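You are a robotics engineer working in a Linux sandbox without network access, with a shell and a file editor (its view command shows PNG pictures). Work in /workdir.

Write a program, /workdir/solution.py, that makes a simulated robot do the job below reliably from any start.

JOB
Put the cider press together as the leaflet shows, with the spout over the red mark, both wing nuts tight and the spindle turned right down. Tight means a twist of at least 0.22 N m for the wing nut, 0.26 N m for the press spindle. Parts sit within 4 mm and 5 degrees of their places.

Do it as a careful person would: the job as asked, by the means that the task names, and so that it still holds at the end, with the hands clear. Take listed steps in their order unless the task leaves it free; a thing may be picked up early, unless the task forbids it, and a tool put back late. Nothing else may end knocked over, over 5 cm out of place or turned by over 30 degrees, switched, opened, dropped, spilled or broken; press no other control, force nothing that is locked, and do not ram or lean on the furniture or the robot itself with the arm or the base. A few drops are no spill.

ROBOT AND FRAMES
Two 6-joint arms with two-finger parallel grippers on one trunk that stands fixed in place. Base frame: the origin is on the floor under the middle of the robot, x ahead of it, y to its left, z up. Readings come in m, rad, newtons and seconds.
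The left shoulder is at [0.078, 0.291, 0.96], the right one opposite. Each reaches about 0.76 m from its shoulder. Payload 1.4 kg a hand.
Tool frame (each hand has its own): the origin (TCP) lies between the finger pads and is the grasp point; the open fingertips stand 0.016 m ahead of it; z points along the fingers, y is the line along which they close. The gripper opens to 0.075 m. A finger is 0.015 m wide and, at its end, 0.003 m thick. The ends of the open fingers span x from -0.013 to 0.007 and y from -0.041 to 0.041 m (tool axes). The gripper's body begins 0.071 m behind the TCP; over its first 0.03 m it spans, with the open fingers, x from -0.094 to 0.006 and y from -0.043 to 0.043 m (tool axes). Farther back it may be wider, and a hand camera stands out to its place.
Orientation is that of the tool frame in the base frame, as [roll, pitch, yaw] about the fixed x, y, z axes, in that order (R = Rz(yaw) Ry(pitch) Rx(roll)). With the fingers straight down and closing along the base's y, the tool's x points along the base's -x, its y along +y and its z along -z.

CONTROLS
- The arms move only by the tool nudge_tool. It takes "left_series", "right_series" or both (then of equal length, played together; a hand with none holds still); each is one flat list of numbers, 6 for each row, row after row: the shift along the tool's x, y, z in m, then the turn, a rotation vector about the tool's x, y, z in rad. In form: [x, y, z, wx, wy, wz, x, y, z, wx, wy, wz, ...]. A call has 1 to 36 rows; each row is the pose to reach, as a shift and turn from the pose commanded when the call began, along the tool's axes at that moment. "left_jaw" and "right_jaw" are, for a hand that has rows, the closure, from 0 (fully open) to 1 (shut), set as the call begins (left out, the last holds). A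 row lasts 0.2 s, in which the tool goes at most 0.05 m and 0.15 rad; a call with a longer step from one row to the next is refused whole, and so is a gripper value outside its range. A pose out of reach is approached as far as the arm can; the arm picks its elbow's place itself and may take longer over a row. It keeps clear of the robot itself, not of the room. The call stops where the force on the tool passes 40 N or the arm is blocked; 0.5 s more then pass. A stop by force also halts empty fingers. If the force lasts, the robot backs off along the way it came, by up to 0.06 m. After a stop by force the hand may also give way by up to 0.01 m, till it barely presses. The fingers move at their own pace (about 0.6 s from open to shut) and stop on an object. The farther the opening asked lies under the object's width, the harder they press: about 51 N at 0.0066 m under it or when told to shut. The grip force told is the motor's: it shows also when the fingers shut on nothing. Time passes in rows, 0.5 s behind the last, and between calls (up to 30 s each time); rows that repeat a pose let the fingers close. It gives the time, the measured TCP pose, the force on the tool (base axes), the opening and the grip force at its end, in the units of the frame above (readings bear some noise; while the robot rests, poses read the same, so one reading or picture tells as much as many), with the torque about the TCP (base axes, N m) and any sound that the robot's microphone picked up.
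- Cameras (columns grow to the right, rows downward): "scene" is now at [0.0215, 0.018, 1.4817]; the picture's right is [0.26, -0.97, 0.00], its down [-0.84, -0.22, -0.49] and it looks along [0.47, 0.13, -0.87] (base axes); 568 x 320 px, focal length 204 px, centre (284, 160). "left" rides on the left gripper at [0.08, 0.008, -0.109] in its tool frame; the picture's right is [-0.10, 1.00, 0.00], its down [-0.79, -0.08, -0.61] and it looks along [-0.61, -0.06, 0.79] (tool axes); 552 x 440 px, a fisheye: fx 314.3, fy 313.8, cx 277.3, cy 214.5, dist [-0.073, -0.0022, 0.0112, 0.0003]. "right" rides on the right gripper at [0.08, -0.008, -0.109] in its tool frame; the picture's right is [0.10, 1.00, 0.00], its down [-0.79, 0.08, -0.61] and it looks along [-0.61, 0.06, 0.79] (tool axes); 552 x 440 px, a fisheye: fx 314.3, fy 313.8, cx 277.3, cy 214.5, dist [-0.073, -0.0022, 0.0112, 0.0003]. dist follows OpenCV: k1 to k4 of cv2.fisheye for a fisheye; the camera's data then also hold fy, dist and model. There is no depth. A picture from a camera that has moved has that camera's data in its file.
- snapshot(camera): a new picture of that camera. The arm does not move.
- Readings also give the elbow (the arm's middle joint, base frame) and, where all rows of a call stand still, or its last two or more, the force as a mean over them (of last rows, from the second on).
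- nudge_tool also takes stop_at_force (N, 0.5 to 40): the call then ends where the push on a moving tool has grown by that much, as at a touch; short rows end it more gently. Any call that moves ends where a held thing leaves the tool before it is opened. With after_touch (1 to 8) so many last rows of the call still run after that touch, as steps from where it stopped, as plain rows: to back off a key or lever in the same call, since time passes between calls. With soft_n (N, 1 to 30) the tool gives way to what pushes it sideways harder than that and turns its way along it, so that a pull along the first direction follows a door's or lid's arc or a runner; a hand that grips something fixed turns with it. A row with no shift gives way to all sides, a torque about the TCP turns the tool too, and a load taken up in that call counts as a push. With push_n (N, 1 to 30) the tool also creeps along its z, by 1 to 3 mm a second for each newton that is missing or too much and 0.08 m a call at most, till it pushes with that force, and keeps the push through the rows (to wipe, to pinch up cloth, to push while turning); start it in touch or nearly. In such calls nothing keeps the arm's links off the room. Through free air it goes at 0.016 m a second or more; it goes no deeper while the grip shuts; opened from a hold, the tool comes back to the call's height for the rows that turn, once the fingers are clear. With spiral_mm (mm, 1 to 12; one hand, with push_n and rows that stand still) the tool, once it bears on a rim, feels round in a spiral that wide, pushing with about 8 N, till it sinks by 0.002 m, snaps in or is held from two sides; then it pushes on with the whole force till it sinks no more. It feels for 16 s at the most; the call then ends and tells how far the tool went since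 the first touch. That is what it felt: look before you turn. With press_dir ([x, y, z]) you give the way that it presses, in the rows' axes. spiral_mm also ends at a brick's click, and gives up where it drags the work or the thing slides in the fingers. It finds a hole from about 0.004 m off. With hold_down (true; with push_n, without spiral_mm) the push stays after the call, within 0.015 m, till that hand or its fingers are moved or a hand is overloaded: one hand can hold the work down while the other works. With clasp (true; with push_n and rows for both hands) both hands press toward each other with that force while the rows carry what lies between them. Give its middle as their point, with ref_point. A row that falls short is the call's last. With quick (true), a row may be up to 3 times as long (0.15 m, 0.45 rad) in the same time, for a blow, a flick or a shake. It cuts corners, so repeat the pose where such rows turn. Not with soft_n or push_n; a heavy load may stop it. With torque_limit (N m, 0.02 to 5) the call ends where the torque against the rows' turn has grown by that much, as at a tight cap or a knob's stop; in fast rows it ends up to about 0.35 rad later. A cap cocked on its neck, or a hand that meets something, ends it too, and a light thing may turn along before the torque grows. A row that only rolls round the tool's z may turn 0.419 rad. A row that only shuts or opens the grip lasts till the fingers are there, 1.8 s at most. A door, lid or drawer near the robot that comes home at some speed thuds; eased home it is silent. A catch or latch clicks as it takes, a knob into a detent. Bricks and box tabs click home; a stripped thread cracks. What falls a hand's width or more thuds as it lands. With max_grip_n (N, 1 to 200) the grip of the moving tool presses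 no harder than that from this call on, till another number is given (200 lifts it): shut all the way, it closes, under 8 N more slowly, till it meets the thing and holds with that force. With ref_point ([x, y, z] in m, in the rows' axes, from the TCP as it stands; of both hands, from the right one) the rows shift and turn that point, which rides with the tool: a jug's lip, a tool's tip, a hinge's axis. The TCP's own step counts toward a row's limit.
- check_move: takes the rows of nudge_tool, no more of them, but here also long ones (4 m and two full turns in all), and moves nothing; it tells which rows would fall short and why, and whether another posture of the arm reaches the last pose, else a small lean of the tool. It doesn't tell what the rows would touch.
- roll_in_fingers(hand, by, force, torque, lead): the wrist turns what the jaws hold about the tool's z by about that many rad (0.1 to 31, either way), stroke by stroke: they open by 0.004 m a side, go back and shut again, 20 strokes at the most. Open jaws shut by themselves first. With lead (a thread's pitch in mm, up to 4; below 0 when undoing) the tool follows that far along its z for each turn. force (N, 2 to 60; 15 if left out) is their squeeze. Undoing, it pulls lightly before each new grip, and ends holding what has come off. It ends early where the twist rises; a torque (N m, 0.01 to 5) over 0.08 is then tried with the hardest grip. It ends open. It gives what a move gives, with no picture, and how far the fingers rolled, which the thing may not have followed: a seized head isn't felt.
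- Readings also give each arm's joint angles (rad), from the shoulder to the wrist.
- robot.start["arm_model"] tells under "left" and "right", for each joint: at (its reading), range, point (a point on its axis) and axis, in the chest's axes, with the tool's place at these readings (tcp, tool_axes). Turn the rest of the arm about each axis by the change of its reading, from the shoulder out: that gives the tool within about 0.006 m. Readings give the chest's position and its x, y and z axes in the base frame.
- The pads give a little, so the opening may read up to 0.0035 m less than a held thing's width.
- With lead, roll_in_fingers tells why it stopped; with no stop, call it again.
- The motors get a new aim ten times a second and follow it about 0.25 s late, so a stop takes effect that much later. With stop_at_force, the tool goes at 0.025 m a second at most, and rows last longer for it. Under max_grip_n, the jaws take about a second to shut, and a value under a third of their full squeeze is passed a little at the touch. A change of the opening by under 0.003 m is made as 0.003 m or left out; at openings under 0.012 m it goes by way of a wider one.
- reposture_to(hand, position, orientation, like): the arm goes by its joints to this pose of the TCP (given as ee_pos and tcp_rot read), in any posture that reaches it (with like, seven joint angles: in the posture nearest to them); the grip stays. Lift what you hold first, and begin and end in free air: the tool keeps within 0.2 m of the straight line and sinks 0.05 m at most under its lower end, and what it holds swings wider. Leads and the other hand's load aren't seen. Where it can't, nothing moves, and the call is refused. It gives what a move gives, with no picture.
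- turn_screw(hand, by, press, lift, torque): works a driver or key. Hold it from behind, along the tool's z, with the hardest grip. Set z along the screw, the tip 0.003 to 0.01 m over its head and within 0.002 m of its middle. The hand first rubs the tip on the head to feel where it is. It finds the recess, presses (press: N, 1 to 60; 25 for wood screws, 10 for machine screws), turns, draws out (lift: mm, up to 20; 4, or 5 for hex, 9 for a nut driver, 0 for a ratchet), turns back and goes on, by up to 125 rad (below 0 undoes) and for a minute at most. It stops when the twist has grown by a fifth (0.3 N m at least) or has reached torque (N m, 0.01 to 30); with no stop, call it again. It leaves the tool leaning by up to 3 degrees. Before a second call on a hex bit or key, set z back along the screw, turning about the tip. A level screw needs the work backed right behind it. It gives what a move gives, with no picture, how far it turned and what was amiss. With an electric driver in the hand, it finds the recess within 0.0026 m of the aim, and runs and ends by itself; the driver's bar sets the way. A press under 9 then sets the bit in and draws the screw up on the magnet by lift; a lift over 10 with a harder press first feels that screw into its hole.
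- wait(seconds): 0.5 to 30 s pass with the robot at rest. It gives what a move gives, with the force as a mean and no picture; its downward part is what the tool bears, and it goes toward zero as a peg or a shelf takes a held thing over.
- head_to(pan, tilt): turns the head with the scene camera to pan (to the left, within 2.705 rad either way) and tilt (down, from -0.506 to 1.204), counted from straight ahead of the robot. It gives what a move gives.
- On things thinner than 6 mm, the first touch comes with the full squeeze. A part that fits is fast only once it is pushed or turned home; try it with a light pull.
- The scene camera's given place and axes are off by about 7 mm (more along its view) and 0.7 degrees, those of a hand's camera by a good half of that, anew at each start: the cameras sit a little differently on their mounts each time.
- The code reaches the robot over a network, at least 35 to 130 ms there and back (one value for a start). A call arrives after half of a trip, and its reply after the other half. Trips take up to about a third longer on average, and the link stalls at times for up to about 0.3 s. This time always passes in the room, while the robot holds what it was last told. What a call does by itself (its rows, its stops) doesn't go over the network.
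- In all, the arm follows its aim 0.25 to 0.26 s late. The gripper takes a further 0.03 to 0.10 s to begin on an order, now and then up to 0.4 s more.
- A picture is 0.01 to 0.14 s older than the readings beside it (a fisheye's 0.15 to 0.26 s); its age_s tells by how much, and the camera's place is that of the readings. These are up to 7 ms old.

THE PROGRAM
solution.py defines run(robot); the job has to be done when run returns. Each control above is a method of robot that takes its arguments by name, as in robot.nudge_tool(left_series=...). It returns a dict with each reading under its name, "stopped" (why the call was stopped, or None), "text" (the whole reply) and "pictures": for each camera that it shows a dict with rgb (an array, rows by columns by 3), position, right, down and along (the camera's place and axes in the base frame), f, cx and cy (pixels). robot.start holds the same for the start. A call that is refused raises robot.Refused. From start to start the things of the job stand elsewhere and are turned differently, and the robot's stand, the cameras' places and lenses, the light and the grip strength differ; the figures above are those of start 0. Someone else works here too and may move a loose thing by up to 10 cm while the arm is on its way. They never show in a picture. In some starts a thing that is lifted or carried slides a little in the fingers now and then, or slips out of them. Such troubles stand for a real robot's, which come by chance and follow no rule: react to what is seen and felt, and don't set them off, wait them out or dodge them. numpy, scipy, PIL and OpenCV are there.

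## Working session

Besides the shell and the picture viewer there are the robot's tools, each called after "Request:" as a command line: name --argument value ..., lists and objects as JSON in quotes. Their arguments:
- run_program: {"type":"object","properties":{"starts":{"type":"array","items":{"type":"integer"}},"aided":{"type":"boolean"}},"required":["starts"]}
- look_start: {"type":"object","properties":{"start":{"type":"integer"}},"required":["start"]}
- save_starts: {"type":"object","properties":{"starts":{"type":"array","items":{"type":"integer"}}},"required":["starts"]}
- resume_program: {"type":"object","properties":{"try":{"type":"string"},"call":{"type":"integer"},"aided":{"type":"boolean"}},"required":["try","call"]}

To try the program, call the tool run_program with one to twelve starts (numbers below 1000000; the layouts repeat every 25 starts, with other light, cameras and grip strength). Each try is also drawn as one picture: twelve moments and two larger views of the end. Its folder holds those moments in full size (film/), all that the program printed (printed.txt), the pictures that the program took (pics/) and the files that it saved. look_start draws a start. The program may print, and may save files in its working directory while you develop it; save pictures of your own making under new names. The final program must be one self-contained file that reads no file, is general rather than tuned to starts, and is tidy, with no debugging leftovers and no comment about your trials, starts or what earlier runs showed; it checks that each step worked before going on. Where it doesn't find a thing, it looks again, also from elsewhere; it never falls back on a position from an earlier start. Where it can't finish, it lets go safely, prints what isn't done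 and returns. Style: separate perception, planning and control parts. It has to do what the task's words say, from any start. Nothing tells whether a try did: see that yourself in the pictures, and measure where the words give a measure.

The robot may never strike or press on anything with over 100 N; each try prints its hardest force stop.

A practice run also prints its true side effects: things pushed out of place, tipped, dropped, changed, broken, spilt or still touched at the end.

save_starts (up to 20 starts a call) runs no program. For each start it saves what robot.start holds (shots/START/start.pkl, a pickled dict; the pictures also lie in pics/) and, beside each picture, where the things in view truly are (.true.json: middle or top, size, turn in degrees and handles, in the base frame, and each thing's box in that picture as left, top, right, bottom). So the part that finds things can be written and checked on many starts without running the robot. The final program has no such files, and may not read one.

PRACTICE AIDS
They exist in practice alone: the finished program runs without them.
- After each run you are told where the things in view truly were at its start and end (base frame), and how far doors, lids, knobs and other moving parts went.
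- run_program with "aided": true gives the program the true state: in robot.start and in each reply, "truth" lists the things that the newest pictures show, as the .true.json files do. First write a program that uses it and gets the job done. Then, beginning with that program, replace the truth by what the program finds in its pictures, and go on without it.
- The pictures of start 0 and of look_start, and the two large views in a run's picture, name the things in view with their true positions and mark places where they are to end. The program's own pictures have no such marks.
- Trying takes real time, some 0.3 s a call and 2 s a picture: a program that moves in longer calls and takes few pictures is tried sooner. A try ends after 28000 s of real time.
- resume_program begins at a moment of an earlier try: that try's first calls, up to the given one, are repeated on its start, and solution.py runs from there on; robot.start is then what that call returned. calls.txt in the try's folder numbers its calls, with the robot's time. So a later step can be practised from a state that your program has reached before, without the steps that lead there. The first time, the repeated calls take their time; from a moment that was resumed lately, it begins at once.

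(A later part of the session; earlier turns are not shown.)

```bash
cd /workdir && cat src/40_control.py && cat src/10_models.py
```

```text
# ======================================================================== control

class Hand:
    """One arm with its gripper and camera. Poses are true ones, unless they are called readings or aims."""

    def __init__(self, robot, world, side):
        self.robot, self.world, self.side = robot, world, side
        self.arm = world.arms[side]
        self._read(robot.start)
        self.aim = self.reading
        self.field = Picture(robot.start["pictures"][side])     # later marks what the camera sees past the open fingers
        self.nominal_mount = inv(self.reading) @ self.field.given

    @property
    def tool(self):
        return self.world.tool(self.side)

    @property
    def joints(self):
        return self.world.joints[self.side]

    def _read(self, reply):
        def value(name):
            return np.array(reply[f"{self.side}_{name}"], float)

        self.reply = reply
        self.reading = pose(Rotation.from_euler("xyz", value("tcp_rot")).as_matrix(), value("ee_pos"))
        self.force, self.moment, self.opening = value("force"), value("moment"), float(value("gripper_width"))
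        self.world.arm_moved(self.side, self.arm.ideal_joints(self.reading)[0], self.opening)

    def readings_for(self, T):
        q, margin = self.arm.joints(T)
        if np.min(margin) < 0:
            raise Trouble(f"a pose is out of the {self.side} arm's reach")
        return self.arm.chain(q)[-1]

    def send(self, aims, opening=None, **options):
        """Runs through the aims, one a row. Returns why the robot stopped, or None."""
        if opening is not None:
            options[f"{self.side}_jaw"] = float(np.clip(1 - opening / OPEN, 0, 1))
        for first in range(0, len(aims), 36):
            part = np.asarray(aims[first:first + 36])
            options[f"{self.side}_series"] = to_twist(inv(self.aim) @ part).ravel().tolist()
            try:
                self._read(self.robot.nudge_tool(**options))
            except self.robot.Refused as refusal:
                raise Trouble(f"a move was refused: {refusal}") from None
            distance, angle = gap(part[-1], self.reading)
            astray = distance > 0.025 or angle > 0.3
            self.aim = self.reading if self.reply["stopped"] or astray else part[-1]
            load = self.world.load(self.side)
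            if load and ("left the tool" in (self.reply["stopped"] or "") or self.opening < load.width - 0.008):
                self.world.put(load, self.world.place_of(load))
                raise Trouble(f"the {load.kind} slipped out of the fingers", load)
            if self.reply["stopped"] or astray:
                return self.reply["stopped"] or "the arm fell short"
        return None

    def paced(self, aims, speed, rests=1):
        """Picks rows from closely spaced aims: at most that many m a row, with a gentle start and end."""
        aims = np.concatenate([self.aim[None], aims])
        distance, angle = gap(aims[:-1], aims[1:])
        progress = np.r_[0, np.cumsum(np.maximum(distance / speed, angle / min(4 * speed, 0.12)))]
        count = int(np.ceil(progress[-1])) + (progress[-1] > 0.4) or 1
        steps = np.minimum(np.minimum(np.arange(count), np.arange(count)[::-1]) + 1, 2)
        rows = []
        for at in np.cumsum(steps) / steps.sum() * progress[-1]:
            i = min(np.searchsorted(progress, at, "right"), len(aims) - 1)
            rows.append(between(aims[i - 1], aims[i], min(1, (at - progress[i - 1]) / (progress[i] - progress[i - 1] + 1e-12))))
        return rows + [aims[-1]] * rests

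    def travel(self, path, speed=0.04, opening=None):
        """Goes through closely spaced joint angles in free air."""
        stopped = self.send(self.paced(self.arm.chain(path)[-1], speed), opening)
        if stopped:
            raise Trouble(f"the {self.side} arm was stopped on its way: {stopped}")
        self.trim()

    def trim(self):
        """In free air, what the reading is off the aim is partly sag or drift; this takes it into account."""
        self.aim = between(self.aim, self.reading, 0.6)

    def follow(self, poses, speed, **options):
        """Goes through closely spaced poses. Returns why the robot stopped, or None."""
        return self.send(self.paced(self.readings_for(poses), speed), **options)

    def slide(self, T, speed=0.01, **options):
        """Goes straight to a pose. Returns why the robot stopped, or None."""
        aims = between(self.aim, self.readings_for(T), np.linspace(0, 1, 11)[1:])
        return self.send(self.paced(aims, speed), **options)

    def glide(self, T, speed=0.015, tolerance=np.inf, about=(0, 0, 0)):
        """Goes straight to a pose through free air, and corrects until a point of the tool is near enough."""
        for _ in range(3):
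            stopped = self.slide(T, speed)
            miss = norm(apply(self.tool, about) - apply(T, about))
            if stopped or min(miss, gap(self.tool, T)[0]) > tolerance + 0.005:
                raise Trouble(f"the {self.side} hand met something")
            self.trim()
            if miss < tolerance:
                break

    def grip(self, opening):
        self.send([self.aim], opening)

    def relax(self):
        """Stops pressing on what the held thing touches, so that the hand doesn't jump when it opens."""
        self.send([self.reading] * 2)

    def back_off(self, *ways):
        """Goes by the first of these shifts that is within reach, or by as much of it as is."""
        for share, way in itertools.product((1, 0.6, 0.3), ways):
            T = pose(p=share * way) @ self.tool
            if self.arm.joints(T)[1] > 0.01:
                self.slide(T, 0.012)
                return self.trim()

    def look(self):
        picture = Picture(self.robot.snapshot(camera=self.side)["pictures"][self.side])
        self.reading = picture.given @ inv(self.nominal_mount)
        self.world.arm_moved(self.side, self.arm.ideal_joints(self.reading)[0], self.opening)
        return picture

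    def learn_mount(self, pictures):
        mount = self.world.mounts[self.side] = find_mount(self.side, self.nominal_mount, [self.field] + pictures)
        self.field.leave_out(gripper_shape(OPEN), mount, 0.0015)
        self.field.usable = cv2.erode(self.field.usable.astype(np.uint8), np.ones((35, 35))) > 0


# ======================================================================== models
# Each part has its origin in the middle of its underside, with z up.

BASE_TOP, ROD_X, SHOULDER, ROD_TOP = 0.026, 0.102, 0.182, 0.208
PAN_FLOOR, PAN_RIM, PAN_TOP = 0.004, 0.0763, 0.024
BASKET_RIM, PULP, BASKET_TOP = 0.051, 0.072, 0.090
RIB_Y, BOARD_TOP = 0.020, 0.032
RECESS, BLOCK_TOP, PAD_TOP, BEAM_TOP = 0.016, 0.022, 0.022, 0.018
HUB_FOOT, BAR_Z, SPINDLE_TOP = 0.058, 0.071, 0.082


def frame_shape():
    """The rods stand on the x axis; the red mark is at the -y edge."""
    S = Shape(0.004)
    S.box(0.25, 0.1756, 0, BASE_TOP - 0.0008)
    S.spacing = 0.002
    for s in (-1, 1):
        at = shift(s * ROD_X)
        S.prism([(0.0122 * np.cos(a), 0.0122 * np.sin(a)) for a in np.arange(6) * np.pi / 3], BASE_TOP, 0.030, at)
        S.cylinder(0.0068, 0.030, SHOULDER, at, ends=(False, True))
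        S.cylinder(0.004, SHOULDER, ROD_TOP - 0.0014, at, ends=(False, True))
        for t in (-1, 1):
            S.cylinder(0.0042, BASE_TOP, BASE_TOP + 0.0045, shift(s * 0.0592, t * 0.0592), ends=(False, True))
        S.line((s * 0.016, -0.0878, BASE_TOP), (s * 0.016, -0.0726, BASE_TOP), EZ)
    S.line((-0.016, -0.0726, BASE_TOP), (0.016, -0.0726, BASE_TOP), EZ)
    return S


def pan_shape():
    """The spout points along -y."""
    S = Shape(0.005)
    S.cylinder(0.0778, 0, PAN_TOP, bore=0.0747)
    S.cylinder(0.0747, 0, PAN_FLOOR, ends=(False, False), outline=False)
    S.circle(0.0747, PAN_FLOOR, 0, -1)
    S.spacing = 0.0015
    for a in np.pi / 4 + np.arange(4) * np.pi / 2:
        S.box(0.0072, 0.008, PAN_FLOOR, 0.0112, turn(EZ, a) @ shift(0.0614))
    S.cylinder(0.0063, 0.078, 0.110, shift(z=0.0085) @ turn(EX, np.pi / 2), ends=(False, True))
    return S


def basket_shape():
    S = Shape(0.004)
    S.cylinder(0.0545, 0, BASKET_TOP - 0.0004, bore=0.0473)
    S.cylinder(0.0473, 0, PULP, ends=(False, False), outline=False)
    S.circle(0.0473, PULP - 0.002, 0, -1)
    for z0, z1 in ((0.0127, 0.0217), (0.059, 0.068)):
        S.cylinder(0.0561, z0, z1, bore=0.0545)
    return S


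def board_shape():
    """The origin is the middle of the whole round; the board lies on the +y side of it."""
    S = Shape(0.002)
    radius, gap, top = 0.0452, 0.0012, 0.0137
    a0 = np.arcsin(gap / radius)
    x = radius * np.cos(a0)
    S.prism([(radius * np.cos(a), radius * np.sin(a)) for a in np.linspace(a0, np.pi - a0, 13)], 0, top, edges=False)
    for z, s in ((0, -1), (top, 1)):
        S.circle(radius, z, s, 1, span=(a0, np.pi - a0))
        S.line((-x, gap, z), (x, gap, z), s * EZ, -EY)
        S.line((s * x, gap, 0), (s * x, gap, top), s * EX, -EY)
    S.box(0.0557, 0.0116, top, BOARD_TOP - 0.0003, shift(0, RIB_Y))
    return S


def block_shape():
    S = Shape(0.002)
    S.box(0.0438, 0.0718, 0, BLOCK_TOP - 0.0003)
    S.circle(0.0163, BLOCK_TOP - 0.0003)
    return S


def pad_shape():
    S = Shape(0.0015)
    S.cylinder(0.0148, 0.0022, 0.0197)
    S.circle(0.0129, PAD_TOP)
    return S


def beam_shape():
    S = Shape(0.004)
    S.box(0.24, 0.0317, 0, BEAM_TOP - 0.0003)
    S.spacing = 0.0015
    for x, radius in ((-ROD_X, 0.0045), (ROD_X, 0.0045), (0, 0.0117), (0, 0.0072)):
        S.circle(radius, BEAM_TOP - 0.0003, at=shift(x))
    return S


def nut_shape():
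    """The wings lie along x."""
    S = Shape(0.001)
    S.cylinder(0.0089, 0, 0.0098)
    S.circle(0.0041, 0.0098)
    wing = [(0.0062, 0.002), (0.0089, 0.002), (0.0199, 0.0112), (0.0199, 0.0198), (0.012, 0.0198), (0.0062, 0.0098)]
    for s in (-1, 1):
        S.prism([(s * x, z) for x, z in wing], -0.0025, 0.0025, turn(EX, np.pi / 2))
    return S


def spindle_shape():
    """The origin is the tip; the bar lies along x."""
    S = Shape(0.0015)
    S.cylinder(0.0067, 0.001, HUB_FOOT, ends=(True, False))
    S.spacing = 0.001
    S.cylinder(0.0128, HUB_FOOT, SPINDLE_TOP - 0.0018)
    S.circle(0.0108, SPINDLE_TOP)
    S.spacing = 0.0015
    for s in (-1, 1):
        S.cylinder(0.0045, 0.013, 0.038, shift(z=BAR_Z) @ turn(EY, s * np.pi / 2), ends=(False, True))
    return S


def rest_shape():
    S = Shape(0.003)
    S.box(0.09, 0.06, 0, 0.0338)
    S.circle(0.0074, 0.0338)
    return S


def leaflet_shape():
    """The origin is the middle of the sheet's foot; the sheet leans back along +y."""
    S = Shape(0.008)
    corners = np.array([(-0.21, 0, 0.002), (0.21, 0, 0.002), (0.21, 0.154, 0.265), (-0.21, 0.154, 0.265)])
    for a, b in zip(corners, np.roll(corners, 1, 0)):
        S.line(a, b, unit(np.array([0, -0.265, 0.154])))
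    S.hull(np.vstack([corners, [(-0.21, 0.193, 0), (0.21, 0.193, 0)]]), edges=False)
    return S


def platform_shape():
    """The plate that carries the robot's arms, with their feet and the mast, in the base frame."""
    S = Shape(0.008)
    front, side, top = 0.166, 0.445, 0.845
    S.box(0.4, 2 * side, TABLE, top, shift(front - 0.2), edges=False)
    S.cylinder(0.05, top, 1.35, shift(-0.03), ends=(False, False), outline=False)
    S.line((front, -side, top), (front, side, top), EZ)
    S.spacing = 0.002
    for s in (-1, 1):
        S.line((0.11, s * side, top), (front, s * side, top), EZ)
        S.cylinder(0.065, top, 1.05, shift(0.06, s * 0.3), ends=(False, False), outline=False)
    return S


SHAPES = {kind: make().finish() for kind, make in dict(
    frame=frame_shape, pan=pan_shape, basket=basket_shape, board=board_shape, block=block_shape, pad=pad_shape,
    beam=beam_shape, nut=nut_shape, spindle=spindle_shape, rest=rest_shape, leaflet=leaflet_shape,
    platform=platform_shape).items()}
ORDER = ("pan", "basket", "board", "block", "pad", "beam", "nut", "spindle")      # as in the leaflet
STACK, VESSELS = ORDER[:5], ORDER[:2]

# The colours that a part shows at some of its points.
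PAINT = dict(
    frame=[("red", [(x, -0.08, BASE_TOP) for x in (-0.008, 0, 0.008)]),
           ("wood", [(x, y, BASE_TOP) for x in (-0.1, 0.1) for y in (-0.06, -0.04, 0.04, 0.06)])],
    pan=[("grey", [(x, y, PAN_FLOOR) for x in (-0.03, 0.03) for y in (-0.03, 0.03)])],
    basket=[("wood", [(x, y, PULP) for x in (-0.02, 0.02) for y in (-0.02, 0.02)])],
    board=[("wood", [(x, y, 0.01) for x in (-0.02, 0, 0.02) for y in (0.01, 0.03)])],
    block=[("wood", [(x, y, 0.011) for x in (-0.012, 0.012) for y in (-0.025, 0, 0.025)])],
    pad=[("grey", [(x, y, 0.011) for x in (-0.006, 0.006) for y in (-0.006, 0.006)])],
    beam=[("red", [(x, 0, 0.009) for x in (-0.08, -0.06, -0.04, 0.04, 0.06, 0.08)])],
    nut=[("grey", [(-0.015, 0, 0.014), (-0.007, 0, 0.006), (0, 0, 0.005), (0.007, 0, 0.006), (0.015, 0, 0.014)])],
    spindle=[("red", [(x, y, BAR_Z) for x in (-0.004, 0.004) for y in (-0.004, 0.004)])],
    rest=[("wood", [(x, y, 0.025) for x in (-0.03, 0.03) for y in (-0.015, 0.015)])],
    leaflet=[("grey", [(x, 0.154 * t, 0.265 * t) for x in np.linspace(-0.2, 0.2, 9) for t in (0.1, 0.5, 0.9)])])

# The share of its edges that a picture shows of a part that is clearly there.
CLEARLY = dict(frame=0.52, pan=0.42, basket=0.48, board=0.57, block=0.62, pad=0.58, beam=0.6, nut=0.42, spindle=0.42,
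               rest=0.62, leaflet=0.6)

# How a part may come to lie on the table, other than upright: turned by so many degrees about its x or its y.
TIPPED = dict(basket=[(90, 0)], board=[(90, 0), (126, 0), (180, 0), (-137, 0)], block=[(90, 0), (0, 90)], pad=[(90, 0)],
              beam=[(90, 0)], nut=[(90, 0), (122.5, 0), (180, 0)], spindle=[(84, 0)])


def lies_of(kind, share=1.0):
    """The poses of a part on the plane z = 0, with its middle over the origin: upright, then tipped by that share."""
    shape, turns = SHAPES[kind], [(x, y, 0) for x, y in [(0, 0)] + TIPPED.get(kind, [])]
    return np.array([shift(*-apply(T, shape.middle)[:2], -min(apply(T, shape.samples[:, 0])[:, 2].min(), 0)) @ T
                     for T in pose(rotation(share * DEG * np.array(turns)))])


def round_pinches(count, radius, z, width):
    axes = [np.array([np.cos(a), np.sin(a), 0]) for a in np.arange(count) * (2 if radius else 1) * np.pi / count]
    return [(radius * axis + z * EZ, axis, width, 0) for axis in axes]


# Where a part can be pinched: the point, the line along which the fingers close, the width, and a penalty.
# A LOOSE pinch doesn't hold the part true enough to fit it, and a WEAK one only serves to drag it.
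LOOSE, WEAK = 2.0, 5.0
PINCHES = dict(
    pan=round_pinches(24, PAN_RIM, 0.016, 0.003),
    basket=round_pinches(20, BASKET_RIM, 0.082, 0.007),
    board=[((x, RIB_Y, 0.024), EY, 0.012, 15 * abs(x)) for x in (-0.018, -0.009, 0, 0.009, 0.018)]
    + [((0, RIB_Y, 0.026), EX, 0.056, 0.5), ((0, 0.023, 0.006), EY, 0.044, LOOSE)]
    + [((x, y, 0.007), EZ, 0.014, LOOSE) for x, y in ((-0.012, 0.007), (0.012, 0.007), (-0.012, 0.036), (0.012, 0.036))],
    block=[((0, y, 0.012), EX, 0.044, 15 * abs(y)) for y in (-0.02, -0.01, 0, 0.01, 0.02)]
    + [((0, y, 0.014), EX, 0.044, LOOSE) for y in (-0.028, 0.028)]
    + [((x, y, 0.011), EZ, 0.022, LOOSE) for x in (-0.01, 0.01) for y in (-0.024, 0.024)],
    pad=round_pinches(12, 0, 0.016, 0.03),
    beam=[((x, 0, 0.009), EY, 0.032, 20 * abs(x) if abs(x) < 0.05 else WEAK) for x in np.arange(-7, 8) * 0.015]
    + [((0.02, y, 0.009), EZ, 0.018, LOOSE) for y in (-0.006, 0.006)],
    nut=[((0, 0, 0.0055), rotation(a * EZ) @ EY, 0.018, abs(a)) for a in np.arange(-2, 3) * 0.25]
    + [((0, 0, 0.015), EX, 0.04, 0.2)] + [((0, y, 0.012), EX, 0.04, LOOSE) for y in (-0.002, 0.002)],
    spindle=[((0, 0, SPINDLE_TOP - 0.009), EY, 0.026, 0.3)]
    + [((0, 0, z), rotation(a * EZ) @ EX, 0.014, 0.6 - 8 * z if z > 0.02 else WEAK)
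       for z in (0.008, 0.018, 0.028, 0.038, 0.048) for a in np.arange(-3, 4) * 0.2]
    + [((x, 0, BAR_Z), rotation(a * EX) @ EZ, 0.009, LOOSE) for x in (-0.028, 0.028) for a in np.arange(-3, 4) * 0.2])

# How a screw is turned: the pitch, the height over the table at which it is home, and the pinches across its axis,
# each with the fingers' yaw, the height of their lowest corner, how far above that they bear, and the width.
Thread = namedtuple("Thread", "pitch home twists")
THREADS = dict(
    nut=Thread(0.00125, SHOULDER + BEAM_TOP, [(np.pi / 2, 0.009, 0.0065, 0.04)]
               + [(yaw, 0.0035, 0.0045, 0.018) for yaw in np.arange(-2, 3) * 0.17]),
    spindle=Thread(0.005, 0.172, [(yaw, 0.071, 0.006, 0.026) for yaw in np.arange(-3, 4) * 0.17]))

OPEN = 0.075
EYE = (0.08, 0, -0.109)     # about where the camera sits, in the tool's axes
PAD_CORNERS = np.array([(-0.0314, 0, -0.018), (-0.0139, 0, 0.008), (-0.0052, 0, 0.016), (0.0053, 0, 0.016), (0.0053, 0, -0.018)])


def finger_outline(side, eye):
    """The open fingers as the hand's camera sees them."""
    S = Shape(0.0015)
    inner = list(PAD_CORNERS[:4]) + [(0.0053, 0.0027, 0.016)]
    for finger, thickness in ((-1, (0.0066, 0.0128, 0.0215, 0.0252)), (1, (0.007, 0.0133, 0.022, 0.0268))):
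        outer = [(0.0032, y, z) for y, z in zip(thickness, (0, -0.02, -0.04, -0.052))]
        points = (np.array(inner + outer) + OPEN / 2 * EY) * [1, finger if side == "right" else -finger, 1]
            S.line(a, b, unit(eye - a))
    return S.finish()


def gripper_shape(opening):
    S = Shape(0.01)
    waist = [(-0.02, 0, 0), (0.0055, 0, 0), (0.004, 0.007, 0), (-0.02, 0.005, 0)]
    tip = [(x, y, 0.016) for x in (-0.0052, 0.0053) for y in (0, 0.003)] + [(-0.0139, 0, 0.008)]
    root = [(-0.07, 0, -0.065), (0.006, 0, -0.065), (0.004, 0.023, -0.04), (0.004, 0.029, -0.065), (-0.07, 0.027, -0.065)]
    for s, points in itertools.product((-1, 1), (waist + tip, waist + root)):
        S.hull((np.array(points) + opening / 2 * EY) * [1, s, 1], edges=False)
    S.box(0.1, 0.13, -0.2, -0.055, shift(-0.044), edges=False)
    return S


def hand_balls():
    """Balls that fill the shut hand: x, y, z in the tool's axes, radius, and the share of the opening that adds to y."""
    finger = [(0.0138, 0.0022, (-0.004, 0.003)), (0.007, 0.003, (-0.011, -0.004, 0.003)),
              (-0.003, 0.004, (-0.018, -0.008, 0.002)), (-0.014, 0.006, (-0.024, -0.012, 0)),
              (-0.028, 0.009, (-0.032, -0.017, -0.003)), (-0.044, 0.012, (-0.047, -0.026, -0.006)),
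              (-0.058, 0.014, (-0.064, -0.036, -0.008)), (-0.072, 0.016, (-0.088, -0.05, -0.008))]
    balls = [(x, s * r, z, r, s / 2) for z, r, xs in finger for x in xs for s in (-1, 1)]
    balls += [(x, y, -0.092, 0.02, 0) for x in (-0.08, -0.044, -0.008) for y in (-0.032, 0, 0.032)]
    balls += [(-0.083, 0, -0.108, 0.024, 0), (-0.044, 0, -0.125, 0.035, 0), (-0.044, 0, -0.166, 0.04, 0)]
    balls += [(x, 0, -0.128, 0.014, 0) for x in (0.005, 0.03, 0.055)] + [(0.088, 0, -0.12, 0.025, 0)]
    return np.array(balls)


HAND_BALLS = hand_balls()


class Kinematics:
    """One arm: the ideal chain of its readings, and the true one, whose faults are learnt from pictures."""

    LOW = np.array([-2.583, -1.536, 0.035, -1.536, 0.035, -2.059])
    HIGH = np.array([3.019, 2.059, 3.054, 1.536, 3.107, 2.059])
    MASSES = ((1, 1.47, (0, 0, 0.13)), (2, 0.98, (-0.05, 0, 0.12)), (3, 0.47, (0, 0, 0.055)),
              (4, 0.4, (0, 0, 0)), (5, 0.6, (0.01, 0, 0.07)))
    # joint offsets, joint sag per N m, place of the base, place of the tool, and the slack in the joints
    FAULT_SPREAD = np.r_[0.015, 0.02, 0.025, 0.035, 0.035, 0.045, 0, 0.002, 0.003, 0.01, 0.015, 0.01,
                         [0.004] * 3, 0.012, 0.02, 0.005, [0.0012] * 3, [0.005] * 3,
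                         0.002, 0.0015, 0.002, 0.003, 0.0035, 0.004]
    SLACK = slice(24, 30)

    def __init__(self, side):
        self.sign = 1 if side == "left" else -1
        self.base = np.array([0.06, 0.3 * self.sign, 0.96])
        self.axes = np.array([-self.sign * EZ, EY, EY, EY, -self.sign * EX, -self.sign * EZ])
        self.faults = np.zeros(len(self.FAULT_SPREAD))

    def chain(self, q):
        """The six links' frames and the tool's."""
        angles = np.asarray(q) - [0, 0, 0, 0, np.pi / 2, 0]
        steps = (self.base, (0.02, 0, 0), (0, 0, 0.264), (-0.06, 0, 0.245), (0, 0, 0.0739), (0, 0, 0))
        frames = [np.eye(4)]
        for i, step in enumerate(steps):
            frames.append(frames[-1] @ pose(rotation(angles[..., i, None] * self.axes[i]), step))
        return frames[1:] + [frames[-1] @ shift(0.044, 0, 0.1663)]

    def gravity(self, q):
        frames = self.chain(q)
        weights = [(k, -9.81 * mass * EZ, (frames[k] @ np.r_[centre, 1])[..., :3]) for k, mass, centre in self.MASSES]
        return np.stack([(frames[j][..., :3, :3] @ self.axes[j] * sum(
            np.cross(centre - frames[j][..., :3, 3], force) for k, force, centre in weights if k >= j)).sum(-1)
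            for j in range(6)], -1)

    def true_chain(self, q, faults=None):
        f = self.faults if faults is None else faults
        stand = pose(p=self.base) @ from_twist(f[..., 12:18]) @ pose(p=-self.base)
        frames = self.chain(q + f[..., :6] + f[..., 6:12] * self.gravity(q) + f[..., self.SLACK])
        return [stand @ F for F in frames[:-1]] + [stand @ frames[-1] @ from_twist(f[..., 18:24])]

    def balls(self, q, opening):
        """Centres and radii of balls that fill the hand, the wrist and the forearm, and the tool's pose."""
        frames = self.true_chain(q)
        hand = HAND_BALLS[:, :3] + np.multiply.outer(np.multiply.outer(opening, HAND_BALLS[:, 4]), EY)
        wrist = [(0, 0, 0), (-0.05, 0, 0.03), (-0.062, 0, 0.074)]
        forearm = [(-0.06, 0, z) for z in (0.02, 0.08, 0.14, 0.2)]
        centres = [apply(frames[6], hand), apply(frames[3], wrist), apply(frames[2], forearm)]
        return np.concatenate(centres, -2), np.r_[HAND_BALLS[:, 3], [0.045] * 7], frames[6]

    def ideal_joints(self, T):
        """Joint angles for ideal tool poses, and how far they are from the limits (negative: out of reach)."""
        x, z = T[..., :3, 0], T[..., :3, 2]
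        wrist = T[..., :3, 3] - 0.044 * x - 0.1663 * z - self.base
        bearing = np.arctan2(wrist[..., 1], wrist[..., 0])
        out = np.stack([np.cos(bearing), np.sin(bearing), 0 * bearing], -1)
        pitch = wrap(np.arctan2((z * out).sum(-1), z[..., 2]) - 2.6) + 2.6
        ahead = out * np.cos(pitch)[..., None] - EZ * np.sin(pitch)[..., None]
        u = norm(wrist[..., :2]) - 0.02 - 0.0739 * np.sin(pitch)
        w = wrist[..., 2] - 0.0739 * np.cos(pitch)
        upper, fore = 0.264, np.hypot(0.245, 0.06)
        stretch = (u * u + w * w - upper ** 2 - fore ** 2) / (2 * upper * fore)
        bend = np.arccos(np.clip(stretch, -1, 1))
        shoulder = np.arctan2(u, w) - np.arctan2(fore * np.sin(bend), upper + fore * np.cos(bend))
        elbow = bend + np.arctan2(0.06, 0.245)
        q = np.stack([-self.sign * bearing, shoulder, elbow, pitch - shoulder - elbow,
                      np.arccos(np.clip(-self.sign * (z * np.cross(EZ, out)).sum(-1), -1, 1)),
                      -self.sign * np.arctan2((np.cross(ahead, x) * z).sum(-1), (ahead * x).sum(-1))], -1)
        return q, np.minimum(np.minimum(q - self.LOW, self.HIGH - q).min(-1), 3 * (0.99 - stretch))

    def overhead(self, x, y, z, yaw=None):
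        """The tool at that point, as nearly fingers down as the arm gets it there, its camera looking along yaw."""
        bearing = np.arctan2(y - self.base[1], x - self.base[0])
        roll = 0 if yaw is None else yaw - bearing
        T = upright(x, y, z, bearing) @ turn(EY, -np.arange(90) * DEG) @ turn(EZ, roll) @ turn(EY, np.pi)
        return T[np.argmax(self.joints(T, 1)[1] > 0.1)]

    def joints(self, T, rounds=3):
        """Joint readings at which the tool truly has these poses, and their distance from the limits."""
        aim = T
        for _ in range(rounds):
            q, _ = self.ideal_joints(aim)
            aim = T @ inv(self.true_chain(q)[-1]) @ self.chain(q)[-1]
        return self.ideal_joints(aim)
```

```bash
cd /workdir && sed -n 130,612p src/20_perception.py
```

```text
            a, b = apply(M, shape.middle), apply(N, other.middle)
            if norm(unit(a) - unit(b)) < 1.2 * (shape.radius / norm(a) + other.radius / norm(b)):
                seen &= ~other.hides(inv(N)[:3, 3], apply(inv(N) @ M, X), -0.0002)
        self.X, self.tangent = X[seen], tangent[seen]

    def __len__(self):
        return len(self.X)

    def match(self, M, reach):
        """For each sample: its pixel and normal, the offset of the likeliest edge within reach, and its weight."""
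        pixels, normal = self.picture.normals(apply(M, self.X), self.tangent @ M[:3, :3].T)
        steps = np.arange(-reach - 0.5, reach + 0.51, 0.5)
        profile = self.picture.strength(pixels[:, None] + steps[:, None] * normal[:, None], normal[:, None])
        inner = profile[:, 1:-1]
        clear = ((inner > profile[:, :-2]) & (inner >= profile[:, 2:])) * inner ** 2 / (inner ** 2 + 0.02 ** 2)
        k = (clear * inner ** 0.25 * np.exp(-0.5 * (steps[1:-1] / (0.6 * reach)) ** 2)).argmax(1)
        i = np.arange(len(k))
        a, b, c = profile[i, k], profile[i, k + 1], profile[i, k + 2]
        offset = steps[k + 1] + 0.25 * (a - c) / np.minimum(a - 2 * b + c, -1e-9)
        return pixels, normal, np.where(clear[i, k] > 0, offset, 0), clear[i, k]

    def support(self, M):
        """The share of the outline that lies on edges of the picture."""
        if len(self) < 8:
            return 0.0
        _, _, offset, weight = self.match(M, 1.5)
        return float((weight * np.exp(-0.5 * (offset / 0.7) ** 2)).mean())

    def normal_equations(self, M, reach):
        """Information matrix and vector for a twist of the shape in its own axes."""
        pixels, normal, offset, weight = self.match(M, reach)
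        nudged = self.picture.project(apply(M, self.X[None] + 1e-5 * np.eye(3)[:, None]))
        slope = ((nudged - pixels) * normal).sum(-1).T / 1e-5
        J = np.hstack([slope, np.cross(self.X, slope)])
        weight = weight / (1 + (offset / (0.4 * reach)) ** 2) ** 2 / 1.2 ** 2
        H, g = J.T @ (J * weight[:, None]), J.T @ (weight * offset)
        view = apply(M, self.shape.middle) @ M[:3, :3]
        bias = np.diag([(0.0006 * norm(view)) ** 2] * 3 + [(0.0008 * norm(view) / self.shape.radius) ** 2] * 3)
        bias[:3, :3] += np.outer(view, view) * (0.0008 * norm(view) / self.shape.radius) ** 2
        about = adjoint(pose(p=self.shape.middle))
        damping = np.linalg.inv(np.eye(6) + H @ about @ bias @ about.T)
        return damping @ H, damping @ g

    def refine(self, M, covariance, reaches=(4, 3, 2, 1.5)):
        """The pose near M that fits the picture best, moving only as the covariance allows."""
        root, moved = matrix_root(covariance), np.zeros(6)
        for reach in reaches if len(self) >= 8 else ():
            H, g = self.normal_equations(M @ from_twist(root @ moved), reach)
            moved += np.linalg.solve(np.eye(6) + root.T @ H @ root, root.T @ g - moved)
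        return M @ from_twist(root @ moved)


def search_twists(picture, X, tangent, M, covariance, keep=4, draws=3000):
    """Tries random twists of edge samples that have the pose M; returns the few that meet the most edges."""
    thin = max(1, len(X) // 120)
    X, tangent = X[::thin], tangent[::thin]
    _, normal = picture.normals(apply(M, X), tangent @ M[:3, :3].T)
    rng, root = np.random.default_rng(0), matrix_root(covariance)

    def score(draws, soft):
        pixels = picture.project(apply(M @ from_twist(draws @ root.T), X))
        strength = picture.strength(pixels, normal[None], soft) * picture.shows(pixels)
        return (strength / (strength + 0.03)).mean(1) - 0.003 * (draws ** 2).sum(1)

    tried = 1.2 * rng.standard_normal((draws, 6)) * np.minimum(np.arange(draws) / 100, 1)[:, None]
    best = tried[np.argsort(-score(tried, True))[:3 * keep]]
    for scale, soft in ((0.25, True), (0.1, False)):
        near = best[:, None] + scale * rng.standard_normal((80, 6)) * (np.arange(80) > 0)[:, None]
        scores = score(near.reshape(-1, 6), soft).reshape(len(best), -1)
        best = near[np.arange(len(best)), scores.argmax(1)][np.argsort(-scores.max(1))]
    return best[:keep] @ root.T


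def sweep(picture, shape, lie, area, count=150):
    """Lays the upper edges of a shape over every place and yaw in an area. Returns the best poses and their scores."""
    cell, above = int(shape.radius / CELL / 35) + 1, apply(inv(lie), 10 * EZ)
    X, tangent = shape.edges(above)
    X, tangent, seen = apply(lie, X), tangent @ lie[:3, :3].T, ~shape.hides(above, X)
    X, tangent = (v[seen & (np.abs(tangent[:, 2]) < 0.5)] for v in (X, tangent))
    few = np.unique((X / max(shape.radius / 10, CELL)).round(), axis=0, return_index=True)[1][:250]
    X, heading, step, margin = X[few], np.arctan2(tangent[few, 1], tangent[few, 0]), cell * CELL, 36
    area = area + margin * step * np.array([[-1], [1]])
    maps = [picture.edge_maps(area, TABLE + 2 * CELL * round(z / (2 * CELL)), cell) for z in X[:, 2]]
    rows, columns = np.array(maps[0][0].shape) - 2 * margin
    best, yaws = np.zeros((2, rows, columns), np.uint16)
    for yaw in range(0, 360, 5):
        cells = (apply(turn(EZ, yaw * DEG), X)[:, :2] / step).round().astype(int) + margin
        total = np.zeros_like(best)
        for (i, j), level, direction in zip(cells, maps, ((heading / DEG + yaw) / 22.5).round().astype(int) % 8):
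            total += level[direction][i:i + rows, j:j + columns]
        yaws[total > best], best = yaw, np.maximum(total, best)
    peaks = np.argwhere(best >= cv2.dilate(best, np.ones((7, 7))))
    peaks = tuple(peaks[np.argsort(-1.0 * best[tuple(peaks.T)])[:count]].T)
    x, y = area[0][:, None] + (np.array(peaks) + margin) * step
    return upright(x, y, TABLE, yaws[peaks] * DEG) @ lie, best[peaks] / 255 / len(X)


def pixel_spread(picture, X, M, covariance):
    """How far, in pixels, the points may lie from where they are expected."""
    X = X[::max(1, len(X) // 20)]
    moved = picture.project(apply(M @ from_twist(matrix_root(covariance).T), X)) - picture.project(apply(M, X))
    return float(np.sqrt((moved ** 2).sum((0, 2)).mean()))


def find_mount(side, nominal, pictures):
    """Where the hand's camera truly sits on the gripper, from pictures of the open fingers."""
    M = inv(nominal)
    shape = finger_outline(side, nominal[:3, 3])
    outlines = [Outline(picture, shape, M) for picture in pictures]
    view = nominal[:3, 2]
    loose = np.diag([0.003 ** 2] * 3 + [0.0] * 3)
    loose[:3, :3] += 0.005 ** 2 * np.outer(view, view)
    fits = []
    for outline in outlines:
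        for twist in search_twists(outline.picture, outline.X, outline.tangent, M, loose, keep=3):
            fits.append(outline.refine(M @ from_twist(twist), loose))
    M = max(fits, key=lambda fit: sum(outline.support(fit) for outline in outlines))
    for reach in (2, 1.5, 1.5):
        H, g = map(sum, zip(*(outline.normal_equations(M, reach) for outline in outlines)))
        M = M @ pose(p=np.linalg.solve(H[:3, :3] + np.eye(3), g[:3]))
    return inv(M)


class Body:
    """A thing on the table or in a hand. While a hand holds it, its pose is given in that tool's axes."""

    def __init__(self, kind, block):
        self.kind, self.shape, self.block = kind, SHAPES[kind], block
        self.pose, self.hand, self.width = None, None, None     # the width is the one between the fingers
        self.support = None         # how well the last picture bore the pose out; None if it didn't show the thing
        self.fitted = kind == "frame"   # whether it is part of the press by now
        self.engaged = False        # whether it is a screw that has been turned on its thread
        self.sure, self.misses = False, 0   # whether it has been found from two places, and how often that failed
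        self.may_be_tipped = kind == "spindle"

    @property
    def fallen(self):
        """Whether the thing, which lies at rest, has to be set upright before it can be fitted."""
        return tipped(self.pose) and self.kind != "spindle"

    @property
    def level_axes(self):
        """The base frame's axes at the middle of the thing, which lies at rest."""
        return pose(p=apply(self.pose, self.shape.middle))


def resting(lateral, yaw, height=0.0001, tilt=0.001):
    """The spread of the pose of a thing that stands on something."""
    return np.array([lateral, lateral, height, tilt, tilt, yaw])


class World:
    """One Kalman filter over the faults of the arms and of the head camera, and the poses of all things."""

    KINDS = ("frame", "leaflet", "pan", "basket", "beam", "rest", "board", "board", "block", "spindle", "pad", "nut", "nut",
             "platform")
    AGREES = 0.33

    def __init__(self):
        self.arms = {side: Kinematics(side) for side in ("left", "right")}
        self.mounts, self.joints, self.openings = {}, {}, {}
        self.head_fault, self.ground = np.eye(4), np.zeros((0, 2))
        n = len(Kinematics.FAULT_SPREAD)
        self.blocks = {"left": slice(0, n), "right": slice(n, 2 * n), "scene": slice(2 * n, 2 * n + 6)}
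        self.bodies = [Body(kind, slice(2 * n + 6 * i, 2 * n + 6 * i + 6)) for i, kind in enumerate(self.KINDS, 1)]
        self.covariance = np.diag(np.r_[Kinematics.FAULT_SPREAD, Kinematics.FAULT_SPREAD, 0.005, 0.005, 0.01,
                                        [0.01] * 3, np.zeros(6 * len(self.bodies))] ** 2)
        self["platform"].pose, self["platform"].sure = np.eye(4), True

    def all(self, kind):
        return [body for body in self.bodies if body.kind == kind]

    def __getitem__(self, kind):
        return self.all(kind)[0]

    def parts(self):
        return [body for kind in ORDER for body in self.all(kind)]

    def known(self):
        return [body for body in self.bodies if body.pose is not None]

    def tool(self, side):
        return self.arms[side].true_chain(self.joints[side])[-1]

    def load(self, side):
        return next((body for body in self.bodies if body.hand == side), None)

    def table(self):
        """The part of the table that is surely there, as half planes: what lies between the things on it."""
        points = np.vstack([self.ground] + [apply(body.pose, body.shape.bulk)[:, :2] for body in self.known()
                                            if not body.hand and body.kind != "platform"])
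        hull = ConvexHull(points)
        self.ground = points[hull.vertices]
        return hull.equations

    def place_of(self, body):
        return self.tool(body.hand) @ body.pose if body.hand else body.pose

    def put(self, body, T, spread=np.zeros(6), base=None):
        """Forgets what was known of the body's pose and starts again from this one, which may hang on another body's."""
        body.pose, body.hand = T, None
        self.covariance[body.block] = self.covariance[:, body.block] = 0
        if base:
            A = adjoint(inv(T) @ base.pose)
            self.covariance[body.block] = A @ self.covariance[base.block]
            self.covariance[:, body.block] = self.covariance[:, base.block] @ A.T
        self.loosen(body, spread)

    def lay(self, body, T, spread, base=None):
        """Puts the body at rest. If it lies tipped, it may also have rolled."""
        self.put(body, T, spread, base)
        self.loosen(body, np.array([0, 0, 0, 0.02, 0, 0.15]) * tipped(T), np.eye(4))

    def loosen(self, body, spread, axes=None):
        """Adds to the spread of the body's pose: in level axes, or in others that are given in the body's own."""
        A = adjoint(inv(body.pose) @ body.level_axes if axes is None else axes)
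        self.covariance[body.block, body.block] += A @ np.diag(np.square(spread)) @ A.T

    def take(self, body, side, grasp):
        """The fingers have shut on the body, and so have centred and squared it between them."""
        miss = to_twist(inv(self.tool(side)) @ body.pose @ grasp.pose) * [1, 0, 1, 0, 1, 0]
        self.put(body, from_twist(miss) @ inv(grasp.pose), [0.0003] * 3 + [0.008] * 3)
        body.hand, body.width, body.fitted, body.may_be_tipped = side, grasp.width, False, True
        self.slide(body, 0.001, 0.03)

    def slide(self, body, distance, angle):
        """Allows for a held body's sliding along the pads. A thin wall can also cock between them."""
        cocking = angle if body.kind in VESSELS else 0.1 * angle
        self.loosen(body, [distance, 0.1 * distance, distance, cocking, angle, cocking], inv(body.pose) @ shift(z=0.008))

    def shake(self, body, lateral, yaw):
        """Allows for a level shift of the body; the parts of the press shift together."""
        slope = np.zeros((len(self.covariance), 6))
        for other in self.known():
            if other is body or (other.fitted and body.fitted):
                slope[other.block] = adjoint(inv(other.pose) @ body.level_axes)
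        self.covariance += slope @ np.diag(resting(lateral, yaw, 0, 0) ** 2) @ slope.T

    def jostle(self, lateral):
        """Allows for a shift of the press, and for one that large of each part that lies loose in it."""
        self.shake(self["frame"], 0.0007, 0.007)
        for body in self.known():
            if body.fitted and body.kind in STACK:
                self.loosen(body, resting(lateral, 0.5 * lateral / body.shape.radius + 0.005 * (body.kind == "block"), 0, 0))

    def arm_moved(self, side, q, opening):
        """Takes new readings. Joints that have turned may have taken up their slack the other way."""
        if side in self.joints:
            kept = np.exp(-np.abs(q - self.joints[side]) / 0.02)
            slack = np.arange(len(self.covariance))[self.blocks[side]][Kinematics.SLACK]
            self.arms[side].faults[Kinematics.SLACK] *= kept
            self.covariance[slack] *= kept[:, None]
            self.covariance[:, slack] *= kept
            self.covariance[slack, slack] += (1 - kept ** 2) * Kinematics.FAULT_SPREAD[Kinematics.SLACK] ** 2
        self.joints[side], self.openings[side] = q, opening

    def camera(self, name, picture):
        """The camera's pose, and how its twist depends on the filter's state."""
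        slope = np.zeros((6, len(self.covariance)))
        if name == "scene":
            slope[:, self.blocks[name]] = np.eye(6)
            return picture.given @ self.head_fault, slope
        arm = self.arms[name]
        trials = arm.faults + 1e-6 * np.eye(len(arm.faults) + 1, len(arm.faults), -1)
        poses = arm.true_chain(self.joints[name], trials)[-1] @ self.mounts[name]
        slope[:, self.blocks[name]] = to_twist(inv(poses[0]) @ poses[1:]).T / 1e-6
        return poses[0], slope

    def expected(self, name, picture):
        """For each known body: its pose in the camera's axes, and how its twist depends on the filter's state."""
        C, camera_slope = self.camera(name, picture)
        result = {}
        for body in self.known():
            M = inv(self.mounts[name]) @ body.pose if body.hand == name else inv(C) @ self.place_of(body)
            slope = -adjoint(inv(M)) @ camera_slope * (body.hand != name)
            slope[:, body.block] += np.eye(6)
            result[body] = M, slope
        return result

    def _correct(self, step):
        for side, arm in self.arms.items():
            arm.faults = arm.faults + step[self.blocks[side]]
        self.head_fault = self.head_fault @ from_twist(step[self.blocks["scene"]])
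        for body in self.known():
            body.pose = body.pose @ from_twist(step[body.block])

    def _outline(self, picture, body, M, expected):
        others = [(other.shape, N) for other, (N, _) in expected.items() if other is not body]
        return Outline(picture, body.shape, M, others)

    def _best_fit(self, picture, body, expected):
        """The body's best pose in the picture within what the filter allows, with its outline and support."""
        M, slope = expected[body]
        covariance = slope @ self.covariance @ slope.T
        outline = self._outline(picture, body, M, expected)
        if len(outline) < 20:
            return M, outline, None
        spread = pixel_spread(picture, outline.X, M, covariance)
        twists = [np.zeros(6)]
        if spread > 1.2:
            draws = int(np.clip(150 * spread ** 2, 500, 12000))
            twists += list(search_twists(picture, outline.X, outline.tangent, M, covariance, draws=draws))
        fits = [outline.refine(M @ from_twist(twist), covariance, (3, 2, 1.5)) for twist in twists]
        M = max(fits, key=outline.support)
        if spread > 3:
            outline = self._outline(picture, body, M, expected)
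        M = outline.refine(M, covariance, (2, 1.5, 1.5))
        return M, outline, outline.support(M)

    def try_fit(self, name, picture, body):
        """The outline and the support of the body's best pose in the picture; nothing is learnt from it."""
        _, outline, support = self._best_fit(picture, body, self.expected(name, picture))
        return outline, support or 0.0

    def calibrated(self, name, picture):
        """Whether it is known well enough where the camera looks."""
        slope = self.camera(name, picture)[1][3:]
        return np.trace(slope @ self.covariance @ slope.T) < 0.025 ** 2

    def snapshot(self):
        return (self.covariance.copy(), self.head_fault, [arm.faults for arm in self.arms.values()],
                [(body.pose, body.support) for body in self.bodies])

    def return_to(self, snapshot):
        self.covariance, self.head_fault, faults, states = snapshot
        for arm, arm_faults in zip(self.arms.values(), faults):
            arm.faults = arm_faults
        for body, state in zip(self.bodies, states):
            body.pose, body.support = state

    def doubt(self, name, picture, body, spread=None):
        """Allows for a larger shift of the body, or for one of this spread, if the picture fits clearly better so."""
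        expected, kept = self.expected(name, picture), self.covariance.copy()
        near = self._best_fit(picture, body, expected)[2]
        if spread is not None:
            self.loosen(body, spread)
        elif body.hand:
            self.slide(body, 0.004, 0.12)
        else:
            self.shake(body, 0.005, 0.002 / body.shape.radius + 0.02)
        wide = self._best_fit(picture, body, expected)[2]
        lead = dict(pad=0.15, spindle=0.15, nut=0.1).get(body.kind, 0.02) if body.hand else 0.07
        if near is None or wide is None or wide < max(near + lead, self.AGREES):
            self.covariance = kept

    def choose(self, name, picture, body, poses, spread, base=None):
        """Starts the body anew from whichever of the poses the picture bears out best; the first has the benefit of doubt."""
        supports = []
        for T in poses:
            self.put(body, T, spread, base)
            supports.append(self.try_fit(name, picture, body)[1] + 0.04 * (not supports))
        self.put(body, poses[np.argmax(supports)], spread, base)

    def learn(self, name, picture, doubted=(), only=None):
        """Fits the known things to a picture one by one, best known and largest first, and learns from each fit."""
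        for body in doubted:
            self.doubt(name, picture, body)
        expected = self.expected(name, picture)

        def rank(body):
            M, slope = expected[body]
            own = np.sqrt(np.trace(self.covariance[body.block, body.block][:3, :3]))
            return (own + 0.003) * norm(apply(M, body.shape.middle)) / body.shape.radius + (body.kind == "leaflet")

        for body in only or sorted(expected, key=rank):
            body.support = None
            M, slope = expected[body]
            small = body.shape.radius < 0.03 * norm(apply(M, body.shape.middle))
            if small or body.hand not in (None, name) or (body.kind == "platform" and name != "scene"):
                continue
            fit, outline, body.support = self._best_fit(picture, body, expected)
            if body.support is None or body.support < self.AGREES:
                continue
            H, g = outline.normal_equations(fit, 1.5)
            spread = self.covariance @ slope.T
            gain = spread @ np.linalg.inv(np.eye(6) + H @ slope @ spread)
            self._correct(gain @ (g + H @ to_twist(inv(M) @ fit)))
            self.covariance -= gain @ H @ spread.T
            self.covariance = (self.covariance + self.covariance.T) / 2
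            expected = self.expected(name, picture)
        picture.pose = self.camera(name, picture)[0]

    def observe(self, name, picture, doubted=()):
        """Learns from a picture. If it fits badly, and clearly better when less is taken for known, that fit is kept."""
        before = self.snapshot()
        self.learn(name, picture, doubted)
        seen = {body: body.support for body in self.known() if body.support is not None}
        if name in self.arms and seen and (min(seen.values()) < self.AGREES or sum(seen.values()) < 0.55 * len(seen)):
            first = self.snapshot()
            self.return_to(before)
            self.covariance[self.blocks[name], self.blocks[name]] += np.diag((0.3 * Kinematics.FAULT_SPREAD) ** 2)
            for body in seen:
                self.loosen(body, resting(0.002, 0.0015 / body.shape.radius, 0, 0) * (not body.hand))
            self.learn(name, picture, doubted)
            if sum((body.support or 0) - support - 0.03 for body, support in seen.items()) < 0.3:
                self.return_to(first)
                picture.pose = self.camera(name, picture)[0]


class Finder:
    """Finds the things whose places aren't known."""

    def __init__(self, world):
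        self.world = world
        self.riders = {}        # the fitted parts of a frame that is being looked for, with their poses on it

    def forget(self, body):
        if body.kind == "frame" and body.pose is not None:
            self.riders = {other: inv(body.pose) @ other.pose for other in self.world.known() if other.fitted}
            for other in self.riders:
                other.pose = None
        body.pose, body.sure, body.misses, body.engaged, body.fitted = None, False, 0, False, body.kind == "frame"

    def guess(self, body, T):
        """Starts the body from a rough pose. An upright spindle may stand higher, in its rest."""
        height = 0.004 if body.kind == "spindle" and not tipped(T) else 0.0003
        self.world.lay(body, T, resting(0.002 + 0.015 * body.shape.radius, min(0.15, 0.008 / body.shape.radius), height, 0.002))
        for other, ride in self.riders.items() if body.kind == "frame" else ():
            if other is not body:
                self.world.put(other, T @ ride, resting(0.001, 0.03), body)

    def view(self, picture, body, poses):
        """For each pose: whether the picture would show the body well, clear of the known things, and their overlap."""
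        X, eye = apply(poses, body.shape.bulk).reshape(-1, 3), picture.pose[:3, 3]
        hidden, inside, overlap = np.zeros((3, len(X)), bool)
        for other in self.world.known():
            if other is not body and not (other.fitted and body.fitted):
                local, e = (apply(inv(self.world.place_of(other)), v) for v in (X, eye))
                hidden |= other.shape.hides(e, local)
                inside |= other.shape.distance(local) < -0.002 - 0.02 * ((body.kind, other.kind) == ("spindle", "rest"))
                overlap |= other.shape.hides(e, 2 * local - e, 0.004) & (other.kind != "rest")
        shown, hidden, inside, overlap = (v.reshape(len(poses), len(body.shape.bulk)).mean(1) for v in (
            picture.shows(picture.locate(X)), hidden, inside, overlap))
        size = picture.focal[0] * body.shape.radius / norm(poses[:, :3, 3] - eye)
        return (shown > 0.8) & (hidden < 0.4) & (inside < 0.1) & (size > 13.5), overlap

    def detect(self, name, picture, body, area):
        """Starts the body from the pose in which the picture shows it clearly, if there is one in the area."""
        lies = lies_of(body.kind)[:None if body.may_be_tipped else 1]
        poses, scores = map(np.concatenate, zip(*(sweep(picture, body.shape, lie, area) for lie in lies)))
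        turns = dict(frame=2, pan=4).get(body.kind, 1)
        poses = (poses[np.argsort(-scores), None] @ turn(EZ, np.arange(turns) * 2 * np.pi / turns)).reshape(-1, 4, 4)
        poses = poses[picture.painted(body.kind, poses) > 0.45]
        good, overlap = self.view(picture, body, poses)
        best, most = None, 0
        for i in sorted(np.flatnonzero(good), key=lambda i: overlap[i] > 0.5)[:8]:
            self.guess(body, poses[i])
            outline, support = self.world.try_fit(name, picture, body)
            merit = support - 0.25 * overlap[i] * (body.shape.radius < 0.06)
            if merit > CLEARLY[body.kind] and (merit - 0.3) * np.sqrt(len(outline)) > most:
                best, most = poses[i], (merit - 0.3) * np.sqrt(len(outline))
        self.forget(body)
        if best is not None:
            self.guess(body, best)
            self.world.learn(name, picture, only=[body])
        return best is not None

    def confirm(self, name, picture, body):
        """Finds the body afresh. If it is where it was seen before, it is sure; if it stays unseen, it is given up."""
        world, middle = self.world, apply(body.pose, body.shape.middle)
        before, kept, misses = body.pose, world.snapshot(), body.misses + picture.shows(picture.locate(middle))
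        area = picture.covers(middle[:2] + np.array([[-0.03], [0.03]]))
        if area is not None and self.view(picture, body, before[None])[0][0]:
            self.forget(body)
            found = self.detect(name, picture, body, area)
            if found and body.shape.apart(inv(before) @ body.pose) > 0.01:
                return
            world.return_to(kept)
            body.sure, misses = found, misses + 2
        body.misses = misses
        if misses > 4 and not body.sure:
            self.forget(body)

    def search(self, name, picture):
        """Learns from the known things in a picture, checks the unsure ones, and looks for the missing ones."""
        world = self.world
        world.observe(name, picture)
        area = picture.covers(WORKPLACE)
        for body in world.bodies if area is not None and world.calibrated(name, picture) else ():
            if body.pose is not None and not body.sure and name != "scene":
                self.confirm(name, picture, body)
            if body.pose is None and not body.sure:
                body.sure = self.detect(name, picture, body, area) and body.kind == "leaflet"
```

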